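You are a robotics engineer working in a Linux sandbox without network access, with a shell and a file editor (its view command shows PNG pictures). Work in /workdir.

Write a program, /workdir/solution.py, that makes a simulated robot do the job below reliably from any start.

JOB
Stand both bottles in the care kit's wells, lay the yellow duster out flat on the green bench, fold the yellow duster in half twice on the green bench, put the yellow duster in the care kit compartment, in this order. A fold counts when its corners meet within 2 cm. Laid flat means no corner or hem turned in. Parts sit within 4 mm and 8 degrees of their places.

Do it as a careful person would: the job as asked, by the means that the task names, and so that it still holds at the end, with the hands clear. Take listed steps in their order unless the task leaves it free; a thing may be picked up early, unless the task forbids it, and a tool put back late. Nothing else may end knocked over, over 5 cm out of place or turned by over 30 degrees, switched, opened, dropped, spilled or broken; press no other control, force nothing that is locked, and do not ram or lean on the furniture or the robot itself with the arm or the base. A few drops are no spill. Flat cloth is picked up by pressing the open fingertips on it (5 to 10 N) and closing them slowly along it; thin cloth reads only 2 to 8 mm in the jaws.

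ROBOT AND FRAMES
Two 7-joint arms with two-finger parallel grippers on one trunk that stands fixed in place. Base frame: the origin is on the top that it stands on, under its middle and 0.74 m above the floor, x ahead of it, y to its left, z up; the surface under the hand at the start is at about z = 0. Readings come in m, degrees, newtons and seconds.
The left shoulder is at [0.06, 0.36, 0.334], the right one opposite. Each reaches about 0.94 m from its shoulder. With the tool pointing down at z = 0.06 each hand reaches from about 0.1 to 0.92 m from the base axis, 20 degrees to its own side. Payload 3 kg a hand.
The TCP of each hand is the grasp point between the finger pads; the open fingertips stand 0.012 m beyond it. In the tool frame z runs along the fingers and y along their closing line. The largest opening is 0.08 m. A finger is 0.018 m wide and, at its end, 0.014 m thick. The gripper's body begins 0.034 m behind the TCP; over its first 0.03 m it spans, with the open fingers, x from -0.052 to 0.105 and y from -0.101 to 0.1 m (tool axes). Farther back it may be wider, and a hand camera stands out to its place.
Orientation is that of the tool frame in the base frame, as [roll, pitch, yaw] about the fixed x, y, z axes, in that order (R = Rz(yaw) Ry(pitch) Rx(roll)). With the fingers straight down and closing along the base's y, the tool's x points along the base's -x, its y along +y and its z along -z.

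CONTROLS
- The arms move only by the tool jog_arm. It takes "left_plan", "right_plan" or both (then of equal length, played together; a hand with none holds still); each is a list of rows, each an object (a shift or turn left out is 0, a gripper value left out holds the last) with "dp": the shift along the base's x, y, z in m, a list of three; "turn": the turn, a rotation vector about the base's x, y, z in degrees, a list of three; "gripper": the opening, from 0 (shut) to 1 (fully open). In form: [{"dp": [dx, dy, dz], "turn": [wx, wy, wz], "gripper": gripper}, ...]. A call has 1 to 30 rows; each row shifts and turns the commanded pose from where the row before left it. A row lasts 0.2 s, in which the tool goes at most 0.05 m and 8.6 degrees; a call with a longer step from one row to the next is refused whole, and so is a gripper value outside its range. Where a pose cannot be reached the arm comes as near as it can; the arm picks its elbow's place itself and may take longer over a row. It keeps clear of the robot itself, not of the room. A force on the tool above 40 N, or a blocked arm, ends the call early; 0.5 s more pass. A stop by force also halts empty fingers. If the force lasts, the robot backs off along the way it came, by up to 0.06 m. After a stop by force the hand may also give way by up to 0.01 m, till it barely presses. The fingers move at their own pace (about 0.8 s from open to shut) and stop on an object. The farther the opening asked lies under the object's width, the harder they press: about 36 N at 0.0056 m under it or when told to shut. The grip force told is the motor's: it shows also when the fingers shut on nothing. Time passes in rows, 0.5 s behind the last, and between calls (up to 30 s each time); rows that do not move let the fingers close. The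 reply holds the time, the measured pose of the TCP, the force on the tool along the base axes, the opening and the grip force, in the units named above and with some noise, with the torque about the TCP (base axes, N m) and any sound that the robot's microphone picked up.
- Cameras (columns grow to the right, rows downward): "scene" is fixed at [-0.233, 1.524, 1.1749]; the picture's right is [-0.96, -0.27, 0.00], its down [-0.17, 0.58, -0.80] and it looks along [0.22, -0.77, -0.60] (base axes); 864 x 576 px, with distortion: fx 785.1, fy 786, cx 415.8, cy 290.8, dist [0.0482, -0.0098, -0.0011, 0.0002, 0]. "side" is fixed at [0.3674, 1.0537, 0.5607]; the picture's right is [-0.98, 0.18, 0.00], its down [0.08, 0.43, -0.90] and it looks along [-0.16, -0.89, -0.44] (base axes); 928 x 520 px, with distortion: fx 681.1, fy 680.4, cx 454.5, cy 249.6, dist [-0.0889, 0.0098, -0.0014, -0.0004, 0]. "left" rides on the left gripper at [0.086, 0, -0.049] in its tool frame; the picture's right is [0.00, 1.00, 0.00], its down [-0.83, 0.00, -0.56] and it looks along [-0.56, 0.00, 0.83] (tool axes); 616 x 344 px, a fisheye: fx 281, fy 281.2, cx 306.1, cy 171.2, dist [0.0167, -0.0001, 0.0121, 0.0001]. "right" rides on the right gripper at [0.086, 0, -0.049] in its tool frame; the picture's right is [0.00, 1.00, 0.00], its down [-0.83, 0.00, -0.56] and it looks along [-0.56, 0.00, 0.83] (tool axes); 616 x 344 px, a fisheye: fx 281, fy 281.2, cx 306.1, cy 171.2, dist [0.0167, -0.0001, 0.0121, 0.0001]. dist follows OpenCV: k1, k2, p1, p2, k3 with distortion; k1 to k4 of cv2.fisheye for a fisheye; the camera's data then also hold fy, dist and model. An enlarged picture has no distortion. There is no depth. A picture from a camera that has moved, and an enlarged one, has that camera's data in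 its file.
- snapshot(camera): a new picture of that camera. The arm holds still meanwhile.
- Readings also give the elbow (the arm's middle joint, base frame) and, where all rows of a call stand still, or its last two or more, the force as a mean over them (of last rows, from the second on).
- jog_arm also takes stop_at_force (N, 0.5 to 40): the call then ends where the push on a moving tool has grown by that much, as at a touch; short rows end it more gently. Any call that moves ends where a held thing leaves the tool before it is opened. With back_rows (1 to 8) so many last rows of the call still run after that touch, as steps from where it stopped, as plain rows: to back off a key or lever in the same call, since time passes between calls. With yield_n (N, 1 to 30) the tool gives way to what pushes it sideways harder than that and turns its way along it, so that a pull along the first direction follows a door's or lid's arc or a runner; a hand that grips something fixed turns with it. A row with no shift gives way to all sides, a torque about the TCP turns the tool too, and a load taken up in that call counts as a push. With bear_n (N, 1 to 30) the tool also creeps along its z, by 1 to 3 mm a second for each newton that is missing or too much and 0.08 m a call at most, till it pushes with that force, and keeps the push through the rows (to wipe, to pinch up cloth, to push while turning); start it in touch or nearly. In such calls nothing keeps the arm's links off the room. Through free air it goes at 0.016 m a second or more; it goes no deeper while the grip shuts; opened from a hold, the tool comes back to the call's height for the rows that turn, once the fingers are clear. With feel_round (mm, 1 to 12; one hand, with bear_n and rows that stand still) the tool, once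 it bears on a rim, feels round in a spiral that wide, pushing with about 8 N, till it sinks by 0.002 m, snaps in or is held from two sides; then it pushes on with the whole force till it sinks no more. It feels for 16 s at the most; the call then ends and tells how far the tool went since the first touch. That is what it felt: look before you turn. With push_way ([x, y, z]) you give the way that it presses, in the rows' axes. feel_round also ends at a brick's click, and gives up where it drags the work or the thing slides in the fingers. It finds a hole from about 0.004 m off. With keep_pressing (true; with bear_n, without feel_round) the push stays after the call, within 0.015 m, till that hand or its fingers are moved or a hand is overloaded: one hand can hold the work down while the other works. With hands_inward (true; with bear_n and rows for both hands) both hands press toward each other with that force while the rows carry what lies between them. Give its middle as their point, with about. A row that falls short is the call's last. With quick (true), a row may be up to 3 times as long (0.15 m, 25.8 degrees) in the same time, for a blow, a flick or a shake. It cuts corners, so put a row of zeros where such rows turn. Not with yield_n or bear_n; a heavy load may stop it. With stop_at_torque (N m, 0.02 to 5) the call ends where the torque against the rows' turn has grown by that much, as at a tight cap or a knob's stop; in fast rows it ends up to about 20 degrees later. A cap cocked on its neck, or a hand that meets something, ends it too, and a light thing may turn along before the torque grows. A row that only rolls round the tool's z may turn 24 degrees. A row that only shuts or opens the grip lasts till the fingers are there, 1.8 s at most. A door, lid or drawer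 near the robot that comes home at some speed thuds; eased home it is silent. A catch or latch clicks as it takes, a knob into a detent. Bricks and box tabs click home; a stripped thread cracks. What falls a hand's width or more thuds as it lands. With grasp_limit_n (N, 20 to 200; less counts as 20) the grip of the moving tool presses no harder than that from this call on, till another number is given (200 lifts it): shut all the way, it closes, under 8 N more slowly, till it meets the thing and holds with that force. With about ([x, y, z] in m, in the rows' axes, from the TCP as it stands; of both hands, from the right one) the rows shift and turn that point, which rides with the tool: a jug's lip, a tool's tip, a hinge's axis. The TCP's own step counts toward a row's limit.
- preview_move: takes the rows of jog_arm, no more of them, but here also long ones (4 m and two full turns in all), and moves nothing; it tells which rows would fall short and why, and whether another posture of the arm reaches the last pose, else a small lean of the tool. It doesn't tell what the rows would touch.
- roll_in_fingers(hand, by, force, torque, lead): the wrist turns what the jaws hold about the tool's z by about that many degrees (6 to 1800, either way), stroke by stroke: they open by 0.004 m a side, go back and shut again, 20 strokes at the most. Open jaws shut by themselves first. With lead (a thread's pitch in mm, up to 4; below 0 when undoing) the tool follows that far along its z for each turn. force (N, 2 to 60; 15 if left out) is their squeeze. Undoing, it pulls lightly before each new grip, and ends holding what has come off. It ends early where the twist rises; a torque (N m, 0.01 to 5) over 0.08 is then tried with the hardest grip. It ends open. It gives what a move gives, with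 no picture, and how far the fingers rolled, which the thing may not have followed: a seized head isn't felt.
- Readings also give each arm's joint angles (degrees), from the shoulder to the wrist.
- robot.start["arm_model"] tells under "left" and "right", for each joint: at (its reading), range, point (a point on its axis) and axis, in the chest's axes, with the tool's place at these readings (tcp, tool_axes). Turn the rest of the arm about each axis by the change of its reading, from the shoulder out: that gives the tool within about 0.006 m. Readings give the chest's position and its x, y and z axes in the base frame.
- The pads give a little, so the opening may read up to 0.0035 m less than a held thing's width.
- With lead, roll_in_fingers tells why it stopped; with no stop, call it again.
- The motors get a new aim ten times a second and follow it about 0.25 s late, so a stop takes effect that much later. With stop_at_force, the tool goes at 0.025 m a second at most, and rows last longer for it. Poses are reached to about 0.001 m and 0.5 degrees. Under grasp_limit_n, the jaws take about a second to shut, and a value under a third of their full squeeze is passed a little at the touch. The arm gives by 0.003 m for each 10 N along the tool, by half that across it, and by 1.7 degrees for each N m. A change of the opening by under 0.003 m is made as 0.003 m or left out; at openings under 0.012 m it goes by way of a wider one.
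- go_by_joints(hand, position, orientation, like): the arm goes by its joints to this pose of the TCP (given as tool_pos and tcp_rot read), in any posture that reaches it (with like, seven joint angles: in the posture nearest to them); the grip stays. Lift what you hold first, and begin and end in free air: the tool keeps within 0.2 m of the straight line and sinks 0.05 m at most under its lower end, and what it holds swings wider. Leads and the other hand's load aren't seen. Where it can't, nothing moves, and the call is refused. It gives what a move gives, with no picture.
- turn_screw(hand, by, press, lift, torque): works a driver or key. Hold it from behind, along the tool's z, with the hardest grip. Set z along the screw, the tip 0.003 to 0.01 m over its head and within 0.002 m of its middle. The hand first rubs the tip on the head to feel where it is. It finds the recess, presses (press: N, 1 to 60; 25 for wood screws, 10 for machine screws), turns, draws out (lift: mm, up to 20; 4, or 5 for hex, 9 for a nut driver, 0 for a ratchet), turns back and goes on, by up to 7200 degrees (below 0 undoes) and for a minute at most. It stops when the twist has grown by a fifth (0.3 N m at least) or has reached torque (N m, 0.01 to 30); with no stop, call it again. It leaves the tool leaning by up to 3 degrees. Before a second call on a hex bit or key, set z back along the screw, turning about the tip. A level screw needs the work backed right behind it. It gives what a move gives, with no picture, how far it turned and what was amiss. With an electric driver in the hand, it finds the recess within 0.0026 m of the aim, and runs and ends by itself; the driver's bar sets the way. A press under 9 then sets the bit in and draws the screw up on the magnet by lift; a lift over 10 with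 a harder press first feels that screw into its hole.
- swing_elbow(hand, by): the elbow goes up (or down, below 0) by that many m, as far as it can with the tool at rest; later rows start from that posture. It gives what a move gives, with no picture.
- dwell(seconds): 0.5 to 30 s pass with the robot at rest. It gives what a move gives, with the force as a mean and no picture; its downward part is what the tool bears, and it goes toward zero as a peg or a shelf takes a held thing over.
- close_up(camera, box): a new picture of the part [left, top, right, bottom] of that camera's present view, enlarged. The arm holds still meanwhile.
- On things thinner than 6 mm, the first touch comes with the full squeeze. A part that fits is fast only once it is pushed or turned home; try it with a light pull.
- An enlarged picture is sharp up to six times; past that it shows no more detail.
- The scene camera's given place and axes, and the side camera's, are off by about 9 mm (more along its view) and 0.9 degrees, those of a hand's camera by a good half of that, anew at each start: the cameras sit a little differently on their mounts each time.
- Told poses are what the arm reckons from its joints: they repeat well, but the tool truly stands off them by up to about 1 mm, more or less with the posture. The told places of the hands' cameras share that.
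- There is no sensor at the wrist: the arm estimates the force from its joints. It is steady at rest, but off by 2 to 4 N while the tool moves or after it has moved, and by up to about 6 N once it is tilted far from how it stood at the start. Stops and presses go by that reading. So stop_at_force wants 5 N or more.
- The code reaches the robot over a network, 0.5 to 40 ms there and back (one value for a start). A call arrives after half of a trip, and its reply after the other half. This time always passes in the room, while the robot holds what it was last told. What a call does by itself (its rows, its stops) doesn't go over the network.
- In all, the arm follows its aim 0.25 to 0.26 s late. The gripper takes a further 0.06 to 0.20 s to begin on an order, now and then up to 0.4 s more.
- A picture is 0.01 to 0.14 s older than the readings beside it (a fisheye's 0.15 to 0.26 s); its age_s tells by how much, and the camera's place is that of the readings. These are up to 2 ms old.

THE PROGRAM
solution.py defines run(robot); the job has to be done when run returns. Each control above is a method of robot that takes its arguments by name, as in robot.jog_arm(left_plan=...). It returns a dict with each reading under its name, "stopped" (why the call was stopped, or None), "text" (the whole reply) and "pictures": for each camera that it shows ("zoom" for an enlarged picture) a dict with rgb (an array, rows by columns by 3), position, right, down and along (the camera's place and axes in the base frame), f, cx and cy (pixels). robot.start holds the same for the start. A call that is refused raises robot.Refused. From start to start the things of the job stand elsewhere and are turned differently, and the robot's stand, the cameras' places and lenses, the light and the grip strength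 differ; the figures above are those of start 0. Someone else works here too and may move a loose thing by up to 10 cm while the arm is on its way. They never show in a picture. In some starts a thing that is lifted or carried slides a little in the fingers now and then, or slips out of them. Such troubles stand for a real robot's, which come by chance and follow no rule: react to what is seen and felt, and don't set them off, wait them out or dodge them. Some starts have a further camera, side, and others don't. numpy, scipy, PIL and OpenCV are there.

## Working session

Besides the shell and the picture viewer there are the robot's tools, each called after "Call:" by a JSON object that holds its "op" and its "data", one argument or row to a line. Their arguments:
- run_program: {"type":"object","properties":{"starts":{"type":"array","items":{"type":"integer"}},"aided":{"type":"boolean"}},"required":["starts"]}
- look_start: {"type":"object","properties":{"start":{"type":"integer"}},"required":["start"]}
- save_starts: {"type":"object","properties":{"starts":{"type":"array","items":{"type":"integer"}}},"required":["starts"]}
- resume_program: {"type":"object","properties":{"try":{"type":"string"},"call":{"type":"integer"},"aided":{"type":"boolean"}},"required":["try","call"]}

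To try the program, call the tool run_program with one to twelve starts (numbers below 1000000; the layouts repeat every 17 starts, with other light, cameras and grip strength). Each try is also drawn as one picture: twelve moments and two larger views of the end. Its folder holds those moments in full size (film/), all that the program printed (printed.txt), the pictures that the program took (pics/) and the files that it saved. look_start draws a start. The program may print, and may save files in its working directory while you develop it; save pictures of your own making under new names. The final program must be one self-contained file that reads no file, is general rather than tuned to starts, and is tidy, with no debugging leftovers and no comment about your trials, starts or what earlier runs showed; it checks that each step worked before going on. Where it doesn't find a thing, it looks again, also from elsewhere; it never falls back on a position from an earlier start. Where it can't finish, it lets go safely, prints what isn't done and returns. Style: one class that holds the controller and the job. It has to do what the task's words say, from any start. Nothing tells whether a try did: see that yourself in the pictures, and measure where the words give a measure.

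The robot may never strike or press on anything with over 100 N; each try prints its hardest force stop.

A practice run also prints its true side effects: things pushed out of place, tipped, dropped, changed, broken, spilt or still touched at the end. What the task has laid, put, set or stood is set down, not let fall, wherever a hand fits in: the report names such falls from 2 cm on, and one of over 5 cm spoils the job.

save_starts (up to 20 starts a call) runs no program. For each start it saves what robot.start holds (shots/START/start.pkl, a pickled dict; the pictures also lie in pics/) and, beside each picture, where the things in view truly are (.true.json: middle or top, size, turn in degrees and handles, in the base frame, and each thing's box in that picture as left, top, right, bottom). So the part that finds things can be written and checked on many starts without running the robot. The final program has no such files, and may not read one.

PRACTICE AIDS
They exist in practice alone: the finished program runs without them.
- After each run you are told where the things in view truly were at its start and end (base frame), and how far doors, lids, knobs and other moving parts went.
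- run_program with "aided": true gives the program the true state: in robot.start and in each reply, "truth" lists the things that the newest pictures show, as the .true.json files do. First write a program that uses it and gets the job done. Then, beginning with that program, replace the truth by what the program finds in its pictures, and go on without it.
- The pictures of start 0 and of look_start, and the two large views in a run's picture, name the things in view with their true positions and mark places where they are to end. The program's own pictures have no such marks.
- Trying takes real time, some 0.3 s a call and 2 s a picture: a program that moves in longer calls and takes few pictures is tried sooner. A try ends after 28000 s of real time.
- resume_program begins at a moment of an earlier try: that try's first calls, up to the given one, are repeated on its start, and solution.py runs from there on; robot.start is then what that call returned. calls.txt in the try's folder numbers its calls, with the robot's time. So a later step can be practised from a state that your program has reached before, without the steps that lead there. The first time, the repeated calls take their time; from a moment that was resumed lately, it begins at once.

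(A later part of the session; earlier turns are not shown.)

```bash
cd /workdir; cat src/40_bottles.py src/50_duster.py
```

```text
    # ------------------------------------------------------------------ bottles

    def plan_bottle(self, name):
        """The hand, and its poses at the bottle's cap and in the well, for carrying it upright."""
        bottle, (place, floor) = BOTTLES[name], self.bottles[name]
        well, grip = self.on_kit(bottle['well']), bottle['height'] - 0.004
        others, self.bottles = self.bottles, {key: spot for key, spot in self.bottles.items() if key != name}
        yaws, plans = np.arange(-180.0, 181.0, 10.0), []
        for hand, pitch in itertools.product(HANDS, range(-40, 65, 10)):
            picks = np.array([pose_of(place, floor + grip, yaw, pitch, opening=0.06) for yaw in yaws])
            drops = np.array([pose_of(well, KIT_FLOOR + grip, yaw, pitch, opening=0.04) for yaw in yaws])
            lacks = [np.maximum(0.011 - np.min([self.margins(hand, stage) for stage in (
                poses, changed(poses, z=poses[0, 2] + 0.04), drawn_back(poses, 0.05))], axis=0), 0)
                for poses in (picks, drops)]
            cost = (300 * np.add.outer(*lacks) + np.abs(np.subtract.outer(yaws, yaws)) / 150
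                    + np.abs(yaws - self.aim[hand][3])[:, None] / 200 + abs(pitch) / (40 if pitch > 0 else 25)
                    + (1.5 if hand == LEFT else 0))
            pick, drop = np.unravel_index(np.argmin(cost), cost.shape)
            plans.append((cost.min(), hand, picks[pick], drops[drop]))
        self.bottles = others
        return min(plans, key=lambda plan: plan[0])[1:]

    def take_bottle(self, name):
        """Grips the bottle by its cap. Returns the hand and its pose in the well, or None."""
        hand, pick, drop = self.plan_bottle(name)
        if not self.travel({hand: changed(drawn_back(pick, 0.05), opening=FULL_OPENING)}):
            return None
        place, floor = self.bottles.pop(name)
        seen = self.find_bottle([self.picture(hand, pick[:3] - [0, 0, 0.03], 260)], name, place, floor)
        if seen is None:
            return None
        if np.linalg.norm(seen - place) > 0.015:
            self.bottles[name] = (seen, floor)
            return None
        pick = changed(pick, xy=seen)
        if self.move({hand: drawn_back(pick, 0.035)}, {hand: pick, 'step': 0.02}, {'rows': 1}):
            self.move({hand: changed(pick, opening=0.03)}, {hand: changed(pick, opening=0.0)}, {'rows': 1})
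        if self.holds_cap(hand):
            return hand, drop
        self.let_go(hand, 0.06)
        return None

    def holds_cap(self, hand):
        return abs(self.state[hand + '_opening'] - 2 * CAP_RADIUS) < 0.005 and self.aim[hand][6] == 0

    def let_go(self, hand, opening):
        """Opens the jaws where they are and draws the hand back."""
        self.load.pop(hand, None)
        pose = changed(self.aim[hand], opening=opening)
        self.move({hand: pose}, {hand: drawn_back(pose, 0.05), 'step': 0.025}, {'rows': 1})

    def set_in_well(self, hand, name, drop):
        """Carries the held bottle low to its well and eases it in."""
        bottle, seated = BOTTLES[name], drop[2]
        self.load[hand] = np.array([[0, 0, -depth, bottle['radius']]
                                    for depth in (0.03, 0.055, bottle['height'] - bottle['radius'] - 0.006)])
        over = changed(drop, z=seated + KIT_TOP - KIT_FLOOR + 0.008, opening=0.0)
        for _ in range(4):
            aside = changed(over, xy=over[:2] + (0.035 + 0.0004 * max(over[4], 0)) * heading(over[3]))
            if not self.carry(hand, aside if self.margins(hand, aside)[0] > 0 else over):
                raise Trouble('the ' + name + ' did not get to its well')
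            self.follow_kit([self.picture(hand, raised(over[:2], KIT_TOP), 320)])
            log('RES kit', self.kit)
            expected, over = over, changed(over, xy=self.on_kit(bottle['well']))
            if np.linalg.norm(over - expected) < 0.008:
                break
            turns = np.arange(-90.0, 91, 10)
            poses = changed(np.tile(over, (len(turns), 1)), yaw=over[3] + turns)
            lack = np.maximum(0.011 - np.minimum(self.margins(hand, poses), self.margins(hand, changed(poses, z=seated))), 0)
            over = poses[np.argmin(300 * lack + np.abs(turns) / 150)]
        self.move({hand: over}, {'rows': 1})
        self.move({hand: changed(over, z=seated - 0.002)}, step=0.005, stop_at_force=6)
        log('RES first', name, self.aim[hand][2] - seated, over)
        if self.aim[hand][2] > seated + 0.012:
            self.move({hand: self.aim[hand], 'rows': 2}, bear_n=10, feel_round=4, push_way=[0, 0, -1])
            log('RES felt', name, self.aim[hand][2] - seated, self.aim[hand][:2] - over[:2])

    def look_for_bottle(self, name, near):
        """Looks for a bottle from above where it last was, then from elsewhere."""
        views = []
        for target, yaw in ((near, None), (near, 60), (self.kit[:2], 0), ((0.42, -0.15), 0)):
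            views.append(self.look_at(RIGHT, raised(target, 0.05), 0.33, yaw, 360))
            place = self.find_bottle(views[-2:], name, near if len(views) < 3 else None)
            if place is not None:
                self.bottles[name] = (place, 0.0)
                return
        raise Trouble('the ' + name + ' is not to be seen standing')

    def stow_bottle(self, name):
        """Stands a bottle in its well, and sees that it stands there."""
        bottle, last = BOTTLES[name], np.array([0.45, -0.3])
        for _ in range(6):
            if name not in self.bottles:
                self.look_for_bottle(name, last)
            last = self.bottles[name][0]
            held = self.take_bottle(name)
            if not held:
                continue
            hand, drop = held
            try:
                self.set_in_well(hand, name, drop)
            except Trouble:
                if self.holds_cap(hand):
                    raise
            last = self.aim[hand][:2]
            self.let_go(hand, 0.04)
            well = self.on_kit(bottle['well'])
            if np.linalg.norm(last - well) < 0.02:
                view = self.picture(hand, raised(well, 0.07), 260)
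                place = self.find_bottle([view], name, well, KIT_FLOOR)
                log('RES check', name, None if place is None else place - well)
                if place is not None and np.linalg.norm(place - well) < 0.007:
                    self.bottles[name] = (well, KIT_FLOOR)
                    return
        raise Trouble('the ' + name + ' is not in its well')

    # ------------------------------------------------------------------ seeing the duster

    def see_duster(self):
        """The duster's outline as seen from above; looks again, also from elsewhere, if it isn't seen whole."""
        targets = [self.duster_place, self.duster_place, (0.38, 0.3), (0.38, -0.1), self.kit[:2], (0.3, 0.1)]
        for attempt in range(8):
            target = np.array(targets[attempt % len(targets)])
            hand = LEFT if target[1] > -0.08 else RIGHT
            view = self.look_at(hand, raised(target, 0.0), 0.46 + 0.03 * min(attempt, 2), 0, 310 + 16 * min(attempt, 2))
            mask = self.cloth_mask(view, 0.001)
            if not mask.any():
                continue
            outline = max(cv2.findContours(mask, cv2.RETR_EXTERNAL, cv2.CHAIN_APPROX_NONE)[0], key=len)
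            outline = MAP_ORIGIN + 0.001 * outline[:, 0, ::-1]
            self.duster_place = middle = (outline.min(axis=0) + outline.max(axis=0)) / 2
            beyond = outline + 0.006 * (outline - middle) / np.linalg.norm(outline - middle, axis=1, keepdims=True)
            if sampled(view, view['smooth'], raised(beyond, 0.0))[:, 3].min() > 0.5:
                self.map_bench([view])
                self.duster = self.described(view, outline)
                return self.duster
            targets.insert(attempt + 1, middle)
        raise Trouble('the duster is not to be seen')

    @staticmethod
    def described(view, outline):
        """Area, middle and convex corners of an outline, which runs anticlockwise with points 2 mm apart."""
        area = cv2.contourArea(outline.astype(np.float32), True)
        outline = outline if area > 0 else outline[::-1]
        outline = np.mean([np.roll(outline, shift, axis=0) for shift in (-1, 0, 1)], axis=0)
        length = np.cumsum(np.linalg.norm(outline - np.roll(outline, 1, axis=0), axis=1))
        steps = np.arange(0, length[-1], 0.002)
        outline = np.column_stack([np.interp(steps, length, column, period=length[-1]) for column in outline.T])
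        count = len(outline)
        before, after = (np.roll(outline, shift, axis=0) - outline for shift in (8, -8))
        angles = (np.degrees(np.arctan2(*before.T[::-1]) - np.arctan2(*after.T[::-1]))) % 360
        inward = unit(np.roll(outline, -3, axis=0) - np.roll(outline, 3, axis=0))[:, None, ::-1] * [-1, 1]
        bands = sampled(view, np.log(view['smooth'][..., :2].clip(0.02)).mean(axis=2),
                        raised(outline[:, None] + inward * np.array([[2, 3, 4, 12, 15, 18]]).T / 1000, 0.002))
        rounding = np.abs(bands[:, :3].mean(axis=1) - bands[:, 3:].mean(axis=1))
        corners = []
        for index in np.flatnonzero((angles < 135) & (angles <= np.min(
                [np.roll(angles, shift) for shift in range(-7, 8)], axis=0))):
            lines, runs, shades = [], [], []
            for way in (1, -1):
                points = outline[(index + way * np.arange(3, count // 2)) % count]
                run = 8
                while run < min(len(points), 160):
                    off = (points[:run] - points[0]) @ across(unit(points[run] - points[0]))
                    bend = unit(points[run] - points[run - 5]) @ unit(points[run - 5] - points[max(run - 25, 0)])
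                    if np.abs(off).max() > 0.002 + 0.00008 * run or bend < 0.8:
                        break
                    run += 1
                near = points[:int(np.clip(run - 3, 6, 25))]
                direction = np.linalg.svd(near - near.mean(axis=0))[2][0]
                lines.append((near.mean(axis=0), direction * np.sign(direction @ (near[-1] - near[0]))))
                runs.append(points[max(run - 3, 0)])
                shades.append([rounding[(index + way * np.arange(6, end)) % count].mean() for end in (22, run)])
            (first, along), (second, back) = lines
            angle = (bearing(back) - bearing(along)) % 360
            point = outline[index]
            if 30 < angle < 150:
                point = first + along * ((second - first) @ across(back)) / (along @ across(back))
            blunt = np.linalg.norm(outline - point, axis=1).min()
            near, whole = np.transpose(shades)
            corners.append(dict(tip=outline[index], point=point if blunt < 0.012 else outline[index], blunt=blunt,
                                merit=-0.9 * np.log(near.sum() + 0.003) - 0.04 * abs(angle - 90) - 1.5,
                                hems=-0.55 * np.log(whole + 0.003) - 200 * blunt - 0.7, sides=(along, back), ends=runs,
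                                runs=np.linalg.norm(np.array(runs) - point, axis=1)))
        shading = np.linalg.norm(blurred(view['smooth'][..., :3], 0.5) - blurred(view['smooth'][..., :3], 2.5), axis=2)
        view['shading'] = (shading / np.linalg.norm(view['smooth'][..., :3], axis=2).clip(0.05)).astype(np.float32)
        frame = cv2.boxPoints(cv2.minAreaRect(outline.astype(np.float32))).astype(float)
        frame = frame if cv2.contourArea(frame.astype(np.float32), True) > 0 else frame[::-1]
        size = np.sort(np.linalg.norm(frame[:2] - frame[1:3], axis=1))
        quad = []
        for point, before, after in zip(frame, np.roll(frame, 1, axis=0), np.roll(frame, -1, axis=0)):
            sides = unit(np.array([before, after]) - point)
            local = (outline - point) @ sides.T
            bands = [local[(np.abs(local[:, 1 - axis] - 0.035) < 0.02) & (local[:, axis] < 0.04), axis] for axis in (0, 1)]
            quad.append(point + np.array([np.median(band) if len(band) else 0.04 for band in bands]) @ sides)
        missing = np.linalg.norm(outline[:, None] - quad, axis=2).min(axis=0)
        return dict(outline=outline, missing=missing, quad=np.array(quad), area=abs(area) / DUSTER ** 2, corners=corners, view=view, frame=frame, size=size,
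                    fill=abs(area) / size.prod(), middle=frame.mean(axis=0))

    @staticmethod
    def shading_at(duster, points):
        return sampled(duster['view'], duster['view']['shading'], raised(points, 0.002))

    @staticmethod
    def curling_corners(duster):
        """The two corners on the diagonal that crosses the twill's ribs, which are the ones that curl."""
        count, cell, view = 320, 0.0005, duster['view']
        weave = top_view(view, np.log(view['rgb'][..., :2].mean(axis=2) + 4), duster['middle'] - count * cell / 2,
                         (count, count), cell, 0.002)
        power = np.abs(np.fft.fft2((weave - blurred(weave, 8)) * np.outer(*[np.hanning(count)] * 2))) ** 2
        waves = grid(*[np.fft.fftfreq(count, cell)] * 2)
        ribs = np.abs(np.linalg.norm(waves, axis=1) * TWILL - 1) < 0.2
        return max((duster['quad'][first::2] for first in (0, 1)), key=lambda pair: power.ravel()[
            ribs & (np.abs(unit(waves) @ unit(pair[1] - pair[0])) > 0.98)].max())
```

```bash
cd /workdir; cat src/60_cloth.py
```

```text
    # ------------------------------------------------------------------ handling the duster

    def off_kit(self, points):
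        """How far points on the bench are from the kit."""
        return np.linalg.norm(np.maximum(np.abs(turned(points - self.kit[:2], -self.kit[2])) - KIT_HALF, 0), axis=-1)

    def ground_room(self, points):
        """How far points on the bench are from anything that stands on it."""
        cells = np.clip(np.rint((points - MAP_ORIGIN) / MAP_CELL).astype(int), 0, np.array(MAP_SHAPE) - 1)
        return np.minimum(self.room[cells[..., 0], cells[..., 1]], self.off_kit(points))

    def place_for(self, size, wish):
        """The middle of a free patch of bench of this size (along x and y), as little beside the wished one as can be."""
        middles = grid([wish[0]], np.arange(-0.1, 0.3, 0.01))
        patch = grid(*(np.linspace(-length / 2, length / 2, 12) for length in size))
        room = self.ground_room(middles[:, None] + patch).min(axis=1)
        return middles[np.argmin(np.linalg.norm(middles - wish, axis=1) + 5 * np.maximum(0.06 - room, 0))]

    def touch_height(self, pose):
        """The TCP's height when the fingertips touch the bare bench, or the kit's floor."""
        inside = np.all(np.abs(turned(pose[:2] - self.kit[:2], -self.kit[2])) < KIT_HALF)
        return 0.012 * np.cos(np.radians(pose[4])) + 0.007 * abs(np.sin(np.radians(pose[4]))) + KIT_FLOOR * inside

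    def above(self, poses, height):
        """These poses with the fingertips at a height over the ground."""
        return {hand: changed(pose, z=self.touch_height(pose) + height) for hand, pose in poses.items()}

    def holds_cloth(self, hand):
        return self.aim[hand][6] < 0.01 and self.state[hand + '_opening'] > 0.0008

    def press(self, poses, clear, depth):
        """Lowers each hand from a clear height till it meets the cloth, and presses it in by depth."""
        self.move(self.above(poses, clear))
        near, floor = self.above(poses, min(clear, 0.008)), self.above(poses, 0.0003)
        for hand in poses:
            self.move({hand: near[hand], 'step': 0.005}, {hand: floor[hand], 'step': 0.002}, stop_at_force=7)
        log('touch', {h: round(self.measured(h)[2] - self.touch_height(poses[h]), 4) for h in poses})
        pressed = {hand: changed(pose, z=max(self.measured(hand)[2] - depth, pose[2])) for hand, pose in floor.items()}
        self.move(pressed)
        return pressed

    def work_jaws(self, poses, inward, openings):
        """Takes pressed jaws through openings; the finger on the inward side, if there is one, stays in place."""
        self.move(*({hand: changed(pose, pose[:2] + np.multiply(inward, (pose[6] - opening) / 2), opening=opening)
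                     for hand, pose in poses.items() for opening in [openings[hand][stage]]}
                    for stage in range(len(next(iter(openings.values()))))), {'rows': 2})

    def pinch(self, poses, clear, inward=(0.0, 0.0), readings=None, depth=0.0025):
        """Presses the open fingertips on the cloth and closes them. Returns whether all hands then hold cloth.

        A hand whose jaws read outside their range of readings wipes its pleat out and tries a wider or narrower one.
        """
        hands, readings = list(poses), dict(zip(poses, readings or [ANY_LAYERS] * 2))
        for attempt in range(3):
            pressed = self.press(poses, clear, depth)
            self.pinch_width.update({hand: pose[6] for hand, pose in poses.items()})
            openings = {hand: [*np.linspace(pose[6], 0.013, 4), 0.0] for hand, pose in poses.items()}
            self.work_jaws(pressed, inward, {hand: stages[1:] for hand, stages in openings.items()})
            for _ in range(3):
                self.move({hand: changed(self.aim[hand], z=self.aim[hand][2] + 0.002, opening=0.0) for hand in poses
                           if self.state['stopped'] or self.state[hand + '_finger_force'] < 12}, {'rows': 3})
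            log('RES pinch', attempt, {h: (self.state[h + '_opening'], self.state[h + '_finger_force'], poses[h][[0, 1, 3, 4, 6]]) for h in poses})
            lack = {hand: np.sign(np.clip(reading, *readings[hand]) - reading)
                    for hand in poses for reading in [self.state[hand + '_opening']]}
            poses = {hand: changed(pose, opening=min(pose[6] + 0.007 * lack[hand], FULL_OPENING))
                     for hand, pose in poses.items() if lack[hand]}
            if attempt == 2 or not poses:
                break
            self.work_jaws({hand: pressed[hand] for hand in poses}, inward, {hand: openings[hand][-2::-1] for hand in poses})
            self.move(self.above({hand: self.aim[hand] for hand in poses}, clear))
        return all(map(self.holds_cloth, hands))

    def drop_cloth(self):
        """Lowers whatever cloth is held to the bench, opens the jaws and lifts the hands."""
        hands = [hand for hand in HANDS if self.aim[hand][6] == 0 or self.aim[hand][2] < 0.08]
        if hands:
            low, high = self.leaned({hand: [changed(self.aim[hand], z=z) for z in (0.024, TRAVEL_HEIGHT)] for hand in hands})
            self.move({hand: low[hand] for hand in hands if self.holds_cloth(hand) and self.aim[hand][2] > 0.04})
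            opened = {hand: changed(self.aim[hand], opening=max(self.aim[hand][6], 0.04)) for hand in hands}
            self.move(opened, {'rows': 2}, {hand: changed(high[hand], opening=opened[hand][6]) for hand in hands})

    @staticmethod
    def carry_tracks(poses, turn, path, apart):
        """Tracks that lift the cloth at these poses, turn it, and take the middle of the hands along a path."""
        centre = np.mean([pose[:2] for pose in poses], axis=0)
        top = path[0][2]
        stops = [(centre + (path[0][:2] - centre) * share, z, share, None)
                 for share, z in ((0, 0.014), (0, 0.1), (0.33, 0.7 * top), (0.66, top), (1, top))]
        stops += [(point[:2], point[2], 1, apart) for point in path[1:]]
        return [np.array([changed(pose, z=z, yaw=pose[3] + turn * share, xy=xy + turned(
            pose[:2] - centre if width is None else unit(pose[:2] - centre) * width / 2, turn * share))
            for xy, z, share, width in stops]) for pose in poses]

    @staticmethod
    def path_to(end, forward, stops):
        """The TCP's points at stops, each a distance short of the end and a height of the fingertips."""
        return [raised(end - forward * short, 0.012 + height) for short, height in stops]

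    @staticmethod
    def glide(length, travel):
        """Stops on which cloth that hangs this long touches the bench on the move, and trails behind."""
        return [(travel, length + 0.05), (travel, length + 0.015), (travel - 0.09, length - 0.03), (0.33 * travel, 0.45 * length)]

    def stretched(self, legs, widest):
        """Draws the hands apart till the cloth is taut. Returns the legs with the hands that far apart."""
        line = self.aim[LEFT][:2] - self.aim[RIGHT][:2]
        wider = unit(line) * np.clip((widest - np.linalg.norm(line)) / 2, 0.003, 0.06)
        self.move({hand: changed(self.aim[hand], xy=self.aim[hand][:2] + SIDE[hand] * wider) for hand in HANDS},
                  step=0.003, stop_at_force=6)
        apart = np.linalg.norm(self.aim[LEFT][:2] - self.aim[RIGHT][:2]) - 0.004
        log('RES stretch', round(np.linalg.norm(line), 3), round(apart, 3), self.state['left_wrist_force'], self.state['right_wrist_force'])
        return self.leaned({hand: [changed(leg[hand], xy=(leg[LEFT][:2] + leg[RIGHT][:2] + SIDE[hand] * apart * unit(line)) / 2)
                                   for leg in legs] for hand in HANDS})

    # ------------------------------------------------------------------ laying the duster flat

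    @staticmethod
    def tip_spot(duster, tip):
        """A pinch across a tip of the outline: its pose, by how much its yaw may differ, and what the jaws may read."""
        outline = duster['outline']
        inward = unit(outline[np.linalg.norm(outline - tip, axis=1) < 0.05].mean(axis=0) - tip)
        return pose_of(tip + 0.018 * inward, 0.014, bearing(inward), opening=0.05), 35, ANY_LAYERS

    @staticmethod
    def corner_spot(point, along, inward, readings=ANY_LAYERS):
        """A pinch in a corner, for carrying the hem that runs along from it."""
        return pose_of(point + (HEM_INSET + PINCH / 2) * inward + (FINGER_HALF + 0.001) * along, 0.014,
                       bearing(inward) - 90, opening=PINCH), 0, readings

    def hang_out(self, spot):
        """Lifts the duster by one spot and trails it out along y, which brings a corner to its far end.

        Returns where the spot has come to lie, or None.
        """
        pose, play, _ = spot
        middle = self.place_for((0.16, 0.44), (0.4, 0.12))
        ends = [middle + 0.2 * forward for forward in np.array([[0, -1], [0, 1]])]
        paths = [self.path_to(end, unit(end - middle), self.glide(0.4, 0.5) + [(0.03, 0.05), (0, 0.012)]) for end in ends]
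        ways = [(20 * np.maximum(0.1 - self.off_kit(path[0][:2]), 0), self.carry_tracks([pose], 0, path, None), [play])
                for path in paths]
        cost, index, legs = self.plan_tracks(ways)
        if cost > WORST_COST or not self.travel(legs[1]):
            return None
        self.note('hang', legs[0], cost)
        if self.pinch(legs[0], 0.03) and self.move(*shut(legs[1:])):
            self.duster_place = middle
        self.drop_cloth()
        return ends[index]

    def spread(self, spots, inward, what, over=False):
        """Lifts the duster by two spots, stretches it between the hands and trails it out along x.

        For a hem, inward is the direction from it into the cloth, and over turns the duster onto its other face.
        Returns whether it was tried.
        """
        poses, plays, readings = zip(*spots)
        line = poses[0][:2] - poses[1][:2]
        if inward is None:
            widest, ahead, stops = 0.39, 0.09, self.glide(0.2, 0.27) + [(0.02, 0.03), (0, 0.012)]
        else:
            widest, ahead = 0.285, 0.05 - HEM_INSET
            stops = self.glide(DUSTER - PINCH - HEM_INSET, 0.295 - HEM_INSET)
            stops += [(-HEM_INSET - 0.002, HEM_INSET + 0.012), (0, 0.005)]
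        apart = np.clip(widest, np.linalg.norm(line), np.linalg.norm(line) + 0.05)
        ways, courses = [], []
        for angle, side, shift in itertools.product((0, 25, -25, 180, 155, 205), (90, -90), (0.035, 0, -0.035, -0.07)):
            turn, forward = wrapped(angle + side - bearing(line)), heading(angle)
            if abs(turn) < 120 and abs(shift - 0.03 * forward[0]) < 0.07 and (inward is None or (turned(inward, turn) @ forward > 0) == over):
                middle = self.place_for((0.24, apart + 0.02), (0.39 + 0.01 * forward[0] + shift, 0.02))
                path = self.path_to(middle + ahead * forward, forward, stops)
                ways.append((abs(turn) / 90 + 30 * abs(shift) + 6 * abs(forward[1]), self.carry_tracks(poses, turn, path, apart), plays))
                courses.append((middle, forward))
        cost, index, legs = self.plan_tracks(ways)
        log('  option', what, round(cost, 2), courses[index])
        if cost > WORST_COST or not self.travel(legs[1]):
            return False
        self.note(what, legs[0], cost)
        if self.pinch(legs[0], 0.012, readings=readings) and self.move(*shut(legs[1:5])):
            self.duster_place, self.laid = courses[index]
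            legs = self.stretched(shut(legs[5:]), widest + 0.03)
            if self.move(*legs[:-1], {'rows': 1}, {**self.above(legs[-1], stops[-1][1]), 'step': 0.008}, step=0.035) and inward is not None and not over:
                self.work_jaws(self.press(legs[-1], 0.005, 0.002), -self.laid,
                               {hand: np.linspace(0, self.pinch_width[hand] + 0.002, 4)[1:] for hand in HANDS})
        self.drop_cloth()
        return True

    def tug(self, duster, second):
        """Presses the fingertips on the most pleated hem, or on the one opposite, and draws it outward.

        Returns whether it was tried.
        """
        hems = [np.roll(duster['quad'], -index, axis=0) for index in range(4)]
        depths = np.array([np.linalg.norm(hem[2:].mean(axis=0) - hem[:2].mean(axis=0)) for hem in hems])
        shares = grid(np.linspace(0.05, 0.95, 30), np.linspace(0.04, 0.4, 90))
        pleats = [np.mean(self.shading_at(duster, hem[0] + shares @ (hem[[1, 3]] - hem[0])) ** 2) for hem in hems]
        index = (np.argmax(pleats * np.exp(-depths / 0.006)) + 2 * second) % 4
        along = unit(hems[index][1] - hems[index][0])
        outward, way = -across(along), max(depths.max(), DUSTER) - depths[index] + 0.035
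        tracks = [np.array([pose_of(corner + 0.04 * side * along + (gone - 0.008) * outward, 0.014, bearing(outward), opening=0.05)
                            for gone in (0, way)]) for corner, side in zip(hems[index], (1, -1))]
        cost, _, legs = self.plan_tracks([(0, tracks, [0, 0])], STEADY)
        log('  option tug', round(cost, 2), depths, np.array(pleats) * 1e4, way)
        if cost > 3 * WORST_COST or not self.travel(self.above(legs[0], 0.04)):
            return False
        self.note('tug', legs[0], cost)
        self.tugged = duster['area']
        pressed = self.press(legs[0], 0.01, 0.0012)
        self.move({hand: changed(pose, z=pressed[hand][2]) for hand, pose in legs[1].items()}, {'rows': 1}, step=0.015)
        self.drop_cloth()
        return True

    def hem_options(self, duster):
        """(merit, two spots, direction into the cloth) of the hems by which the duster can be lifted.

        A merit is the log odds of having the duster's own hem and corners there, rather than folds.
        """
        options, outline, spread_out = [], duster['outline'], duster['area'] > 0.72
        layers = ANY_LAYERS if spread_out else ONE_LAYER

        def merit_of(corner, side):
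            patch = corner['point'] + grid(*[np.arange(0.007, 0.06, 0.001)] * 2) @ np.array(corner['sides'])
            return corner['merit'] + corner['hems'][side] - spread_out * np.percentile(self.shading_at(duster, patch), 97) / 0.03

        for corner, side in itertools.product(duster['corners'], (0, 1)):
            along = unit(corner['ends'][side] - corner['point'])
            inward = across(along) * (1, -1)[side]
            offsets = outline - corner['point']
            reach = np.where(np.abs(offsets @ inward) < 0.025 + 0.12 * offsets @ along, offsets @ along, 0)
            end, length = outline[np.argmax(reach)], reach.max()
            if corner['runs'][side] < 0.07 or not 0.22 < length < 0.335:
                continue
            spot, merit = self.corner_spot(corner['point'], along, corner['sides'][1 - side], layers), merit_of(corner, side)
            mate = min(duster['corners'], key=lambda other: np.linalg.norm(other['point'] - end))
            if np.linalg.norm(mate['point'] - end) < 0.03 and merit_of(mate, 1 - side) > -0.5 and length > 0.27:
                options.append((1.5 + (merit + merit_of(mate, 1 - side)) / 2,
                                [spot, self.corner_spot(mate['point'], -along, mate['sides'][side], layers)], inward, 'corners'))
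            elif not spread_out or merit > 0:
                options.append((merit - 9 * abs(length - 0.29) - spread_out, [spot, self.tip_spot(duster, end)], inward, 'hem'))
        if spread_out:
            options += [(1.5 - duster['missing'][[index, index - 1]].sum() / 0.02, *self.frame_hem(duster, index), 'frame')
                        for index in range(4)]
        return options

    def frame_hem(self, duster, index):
        """The two spots of the hem that ends at this corner of a spread duster, and the direction into the cloth."""
        frame, outline = duster['frame'][[index - 1, index]], duster['outline']
        along = unit(frame[1] - frame[0])
        nearest = [outline[np.argmin(np.linalg.norm(outline - point, axis=1))] for point in frame]
        return [self.corner_spot(point, way * along, across(along)) for point, way in zip(nearest, (1, -1))], across(along)

    def turn_out(self, anchor, forward):
        """Flips a hem or corner that lies turned back: one fingertip holds the cloth, the other pushes forward."""
        openings = np.linspace(0.008, FULL_OPENING, 10)
        track = np.array([pose_of(anchor + forward * opening / 2, 0.018, bearing(forward) - 90, opening=opening)
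                          for opening in openings[[0, -1]]])
        cost, _, legs = self.plan_tracks([(0, [track], [0])], STEADY)
        log('RES wipe', round(cost, 1), anchor, forward)
        if cost < 2 * WORST_COST and self.travel(self.above(legs[0], 0.04)):
            (hand, pose), = self.press(legs[0], 0.018, 0.002).items()
            self.move(*({hand: tipped(changed(pose, pose[:2] + forward * (opening - openings[0]) / 2, opening=opening), forward,
                                      -np.degrees(0.0008 / (opening + 0.014)))} for opening in openings), {'rows': 2})
            self.move({hand: changed(self.aim[hand], z=TRAVEL_HEIGHT)})

    def is_flat(self, duster):
        """Whether the outline is a full square with four sharp corners."""
        log('flat?', duster['size'], round(duster['fill'], 3), duster['missing'])
        return (duster['size'][0] > 0.28 and np.ptp(duster['size']) < 0.012 and duster['fill'] > 0.945
                and duster['missing'].max() < 0.008)

    def touch_up(self, duster, tried):
        """Mends a nearly flat duster by a means that isn't yet in the list of those tried. Returns whether there was one.

        A turned corner is wiped out; if it lies underneath, the duster is turned over; a pleat is tugged out.
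        """
        if duster['area'] < 0.68 or duster['fill'] < 0.84:
            return False
        turned_in = [index for index in np.argsort(-duster['missing']) if duster['missing'][index] >= 0.008]
        for index in turned_in:
            corner, outward = duster['quad'][index], unit(duster['quad'][index] - duster['middle'])
            way = tuple(np.sign(turned(outward, 20)))
            if duster['missing'][index] < 0.035 and way not in tried:
                tried.append(way)
                self.note('wipe')
                self.turn_out(corner - (2 * duster['missing'][index] + 0.03) * outward, outward)
                return True
        if turned_in and duster['missing'].max() < 0.02 and duster['size'][0] > 0.25 and 'over' not in tried:
            hems = sorted((turned_in[0], (turned_in[0] + 1) % 4), key=lambda hem: abs(self.frame_hem(duster, hem)[1][1]))
            tried[:] = ['over']
            return any(self.spread(*self.frame_hem(duster, hem), 'flip', True) for hem in hems)
        if duster['missing'].max() < 0.011 and 'over' not in tried and tried.count('tug') < 2:
            tried.append('tug')
            return self.tug(duster, tried.count('tug') == 2 and duster['area'] < self.tugged + 0.02)
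        return False

    def lay_flat(self):
        """Lifts the duster and trails it out, by ever better spots, till it lies flat.

        Hung by any spot it shows a corner, hung by that the opposite one, and spread by both a hem.
        """
        best, stalled, hangs, tried, held = 0.0, 0, 0, [], np.array([0.4, -0.5])
        for _ in range(80):
            duster = self.see_duster()
            if self.is_flat(duster):
                return duster
            if self.touch_up(duster, tried):
                continue
            tried = []
            best, stalled = (duster['area'], 0) if duster['area'] > min(best + 0.05, 0.8) else (best, stalled + 1)
            outline = duster['outline'][::2]
            apart = np.linalg.norm(outline[:, None] - outline, axis=2)
            tips = [self.tip_spot(duster, outline[index]) for index in np.unravel_index(np.argmax(apart), apart.shape)]
            options = [option for option in self.hem_options(duster) if option[0] > stalled - 0.3 or duster['area'] > 0.8]
            options = sorted(options, key=lambda option: self.chance.normal(-option[0], 0.25))[:4]
            if hangs and apart.max() > 0.365 - 0.02 * hangs:
                options.append((0, tips, None, 'tips'))
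            log('  merits', stalled, [(round(o[0], 1), o[3]) for o in options], np.round([c['merit'] for c in duster['corners']], 1))
            if stalled < 4 and any(self.spread(*option[1:]) for option in options):
                hangs = 0
                continue
            corners = sorted(duster['corners'], key=lambda corner: -corner['merit'])
            spots = [self.tip_spot(duster, corner['tip']) for corner in corners if corner['merit'] > 0.8 and min(corner['runs']) > 0.03]
            spots = (spots + sorted(tips, key=lambda spot: -np.linalg.norm(spot[0][:2] - held))) * (hangs < 4)
            ends = map(self.hang_out, spots + [self.tip_spot(duster, point) for point in self.chance.choice(outline, 6)])
            held = next((end for end in ends if end is not None), held)
            best, hangs = 0.0, hangs % 4 + 1
        raise Trouble('the duster does not lie flat')
```

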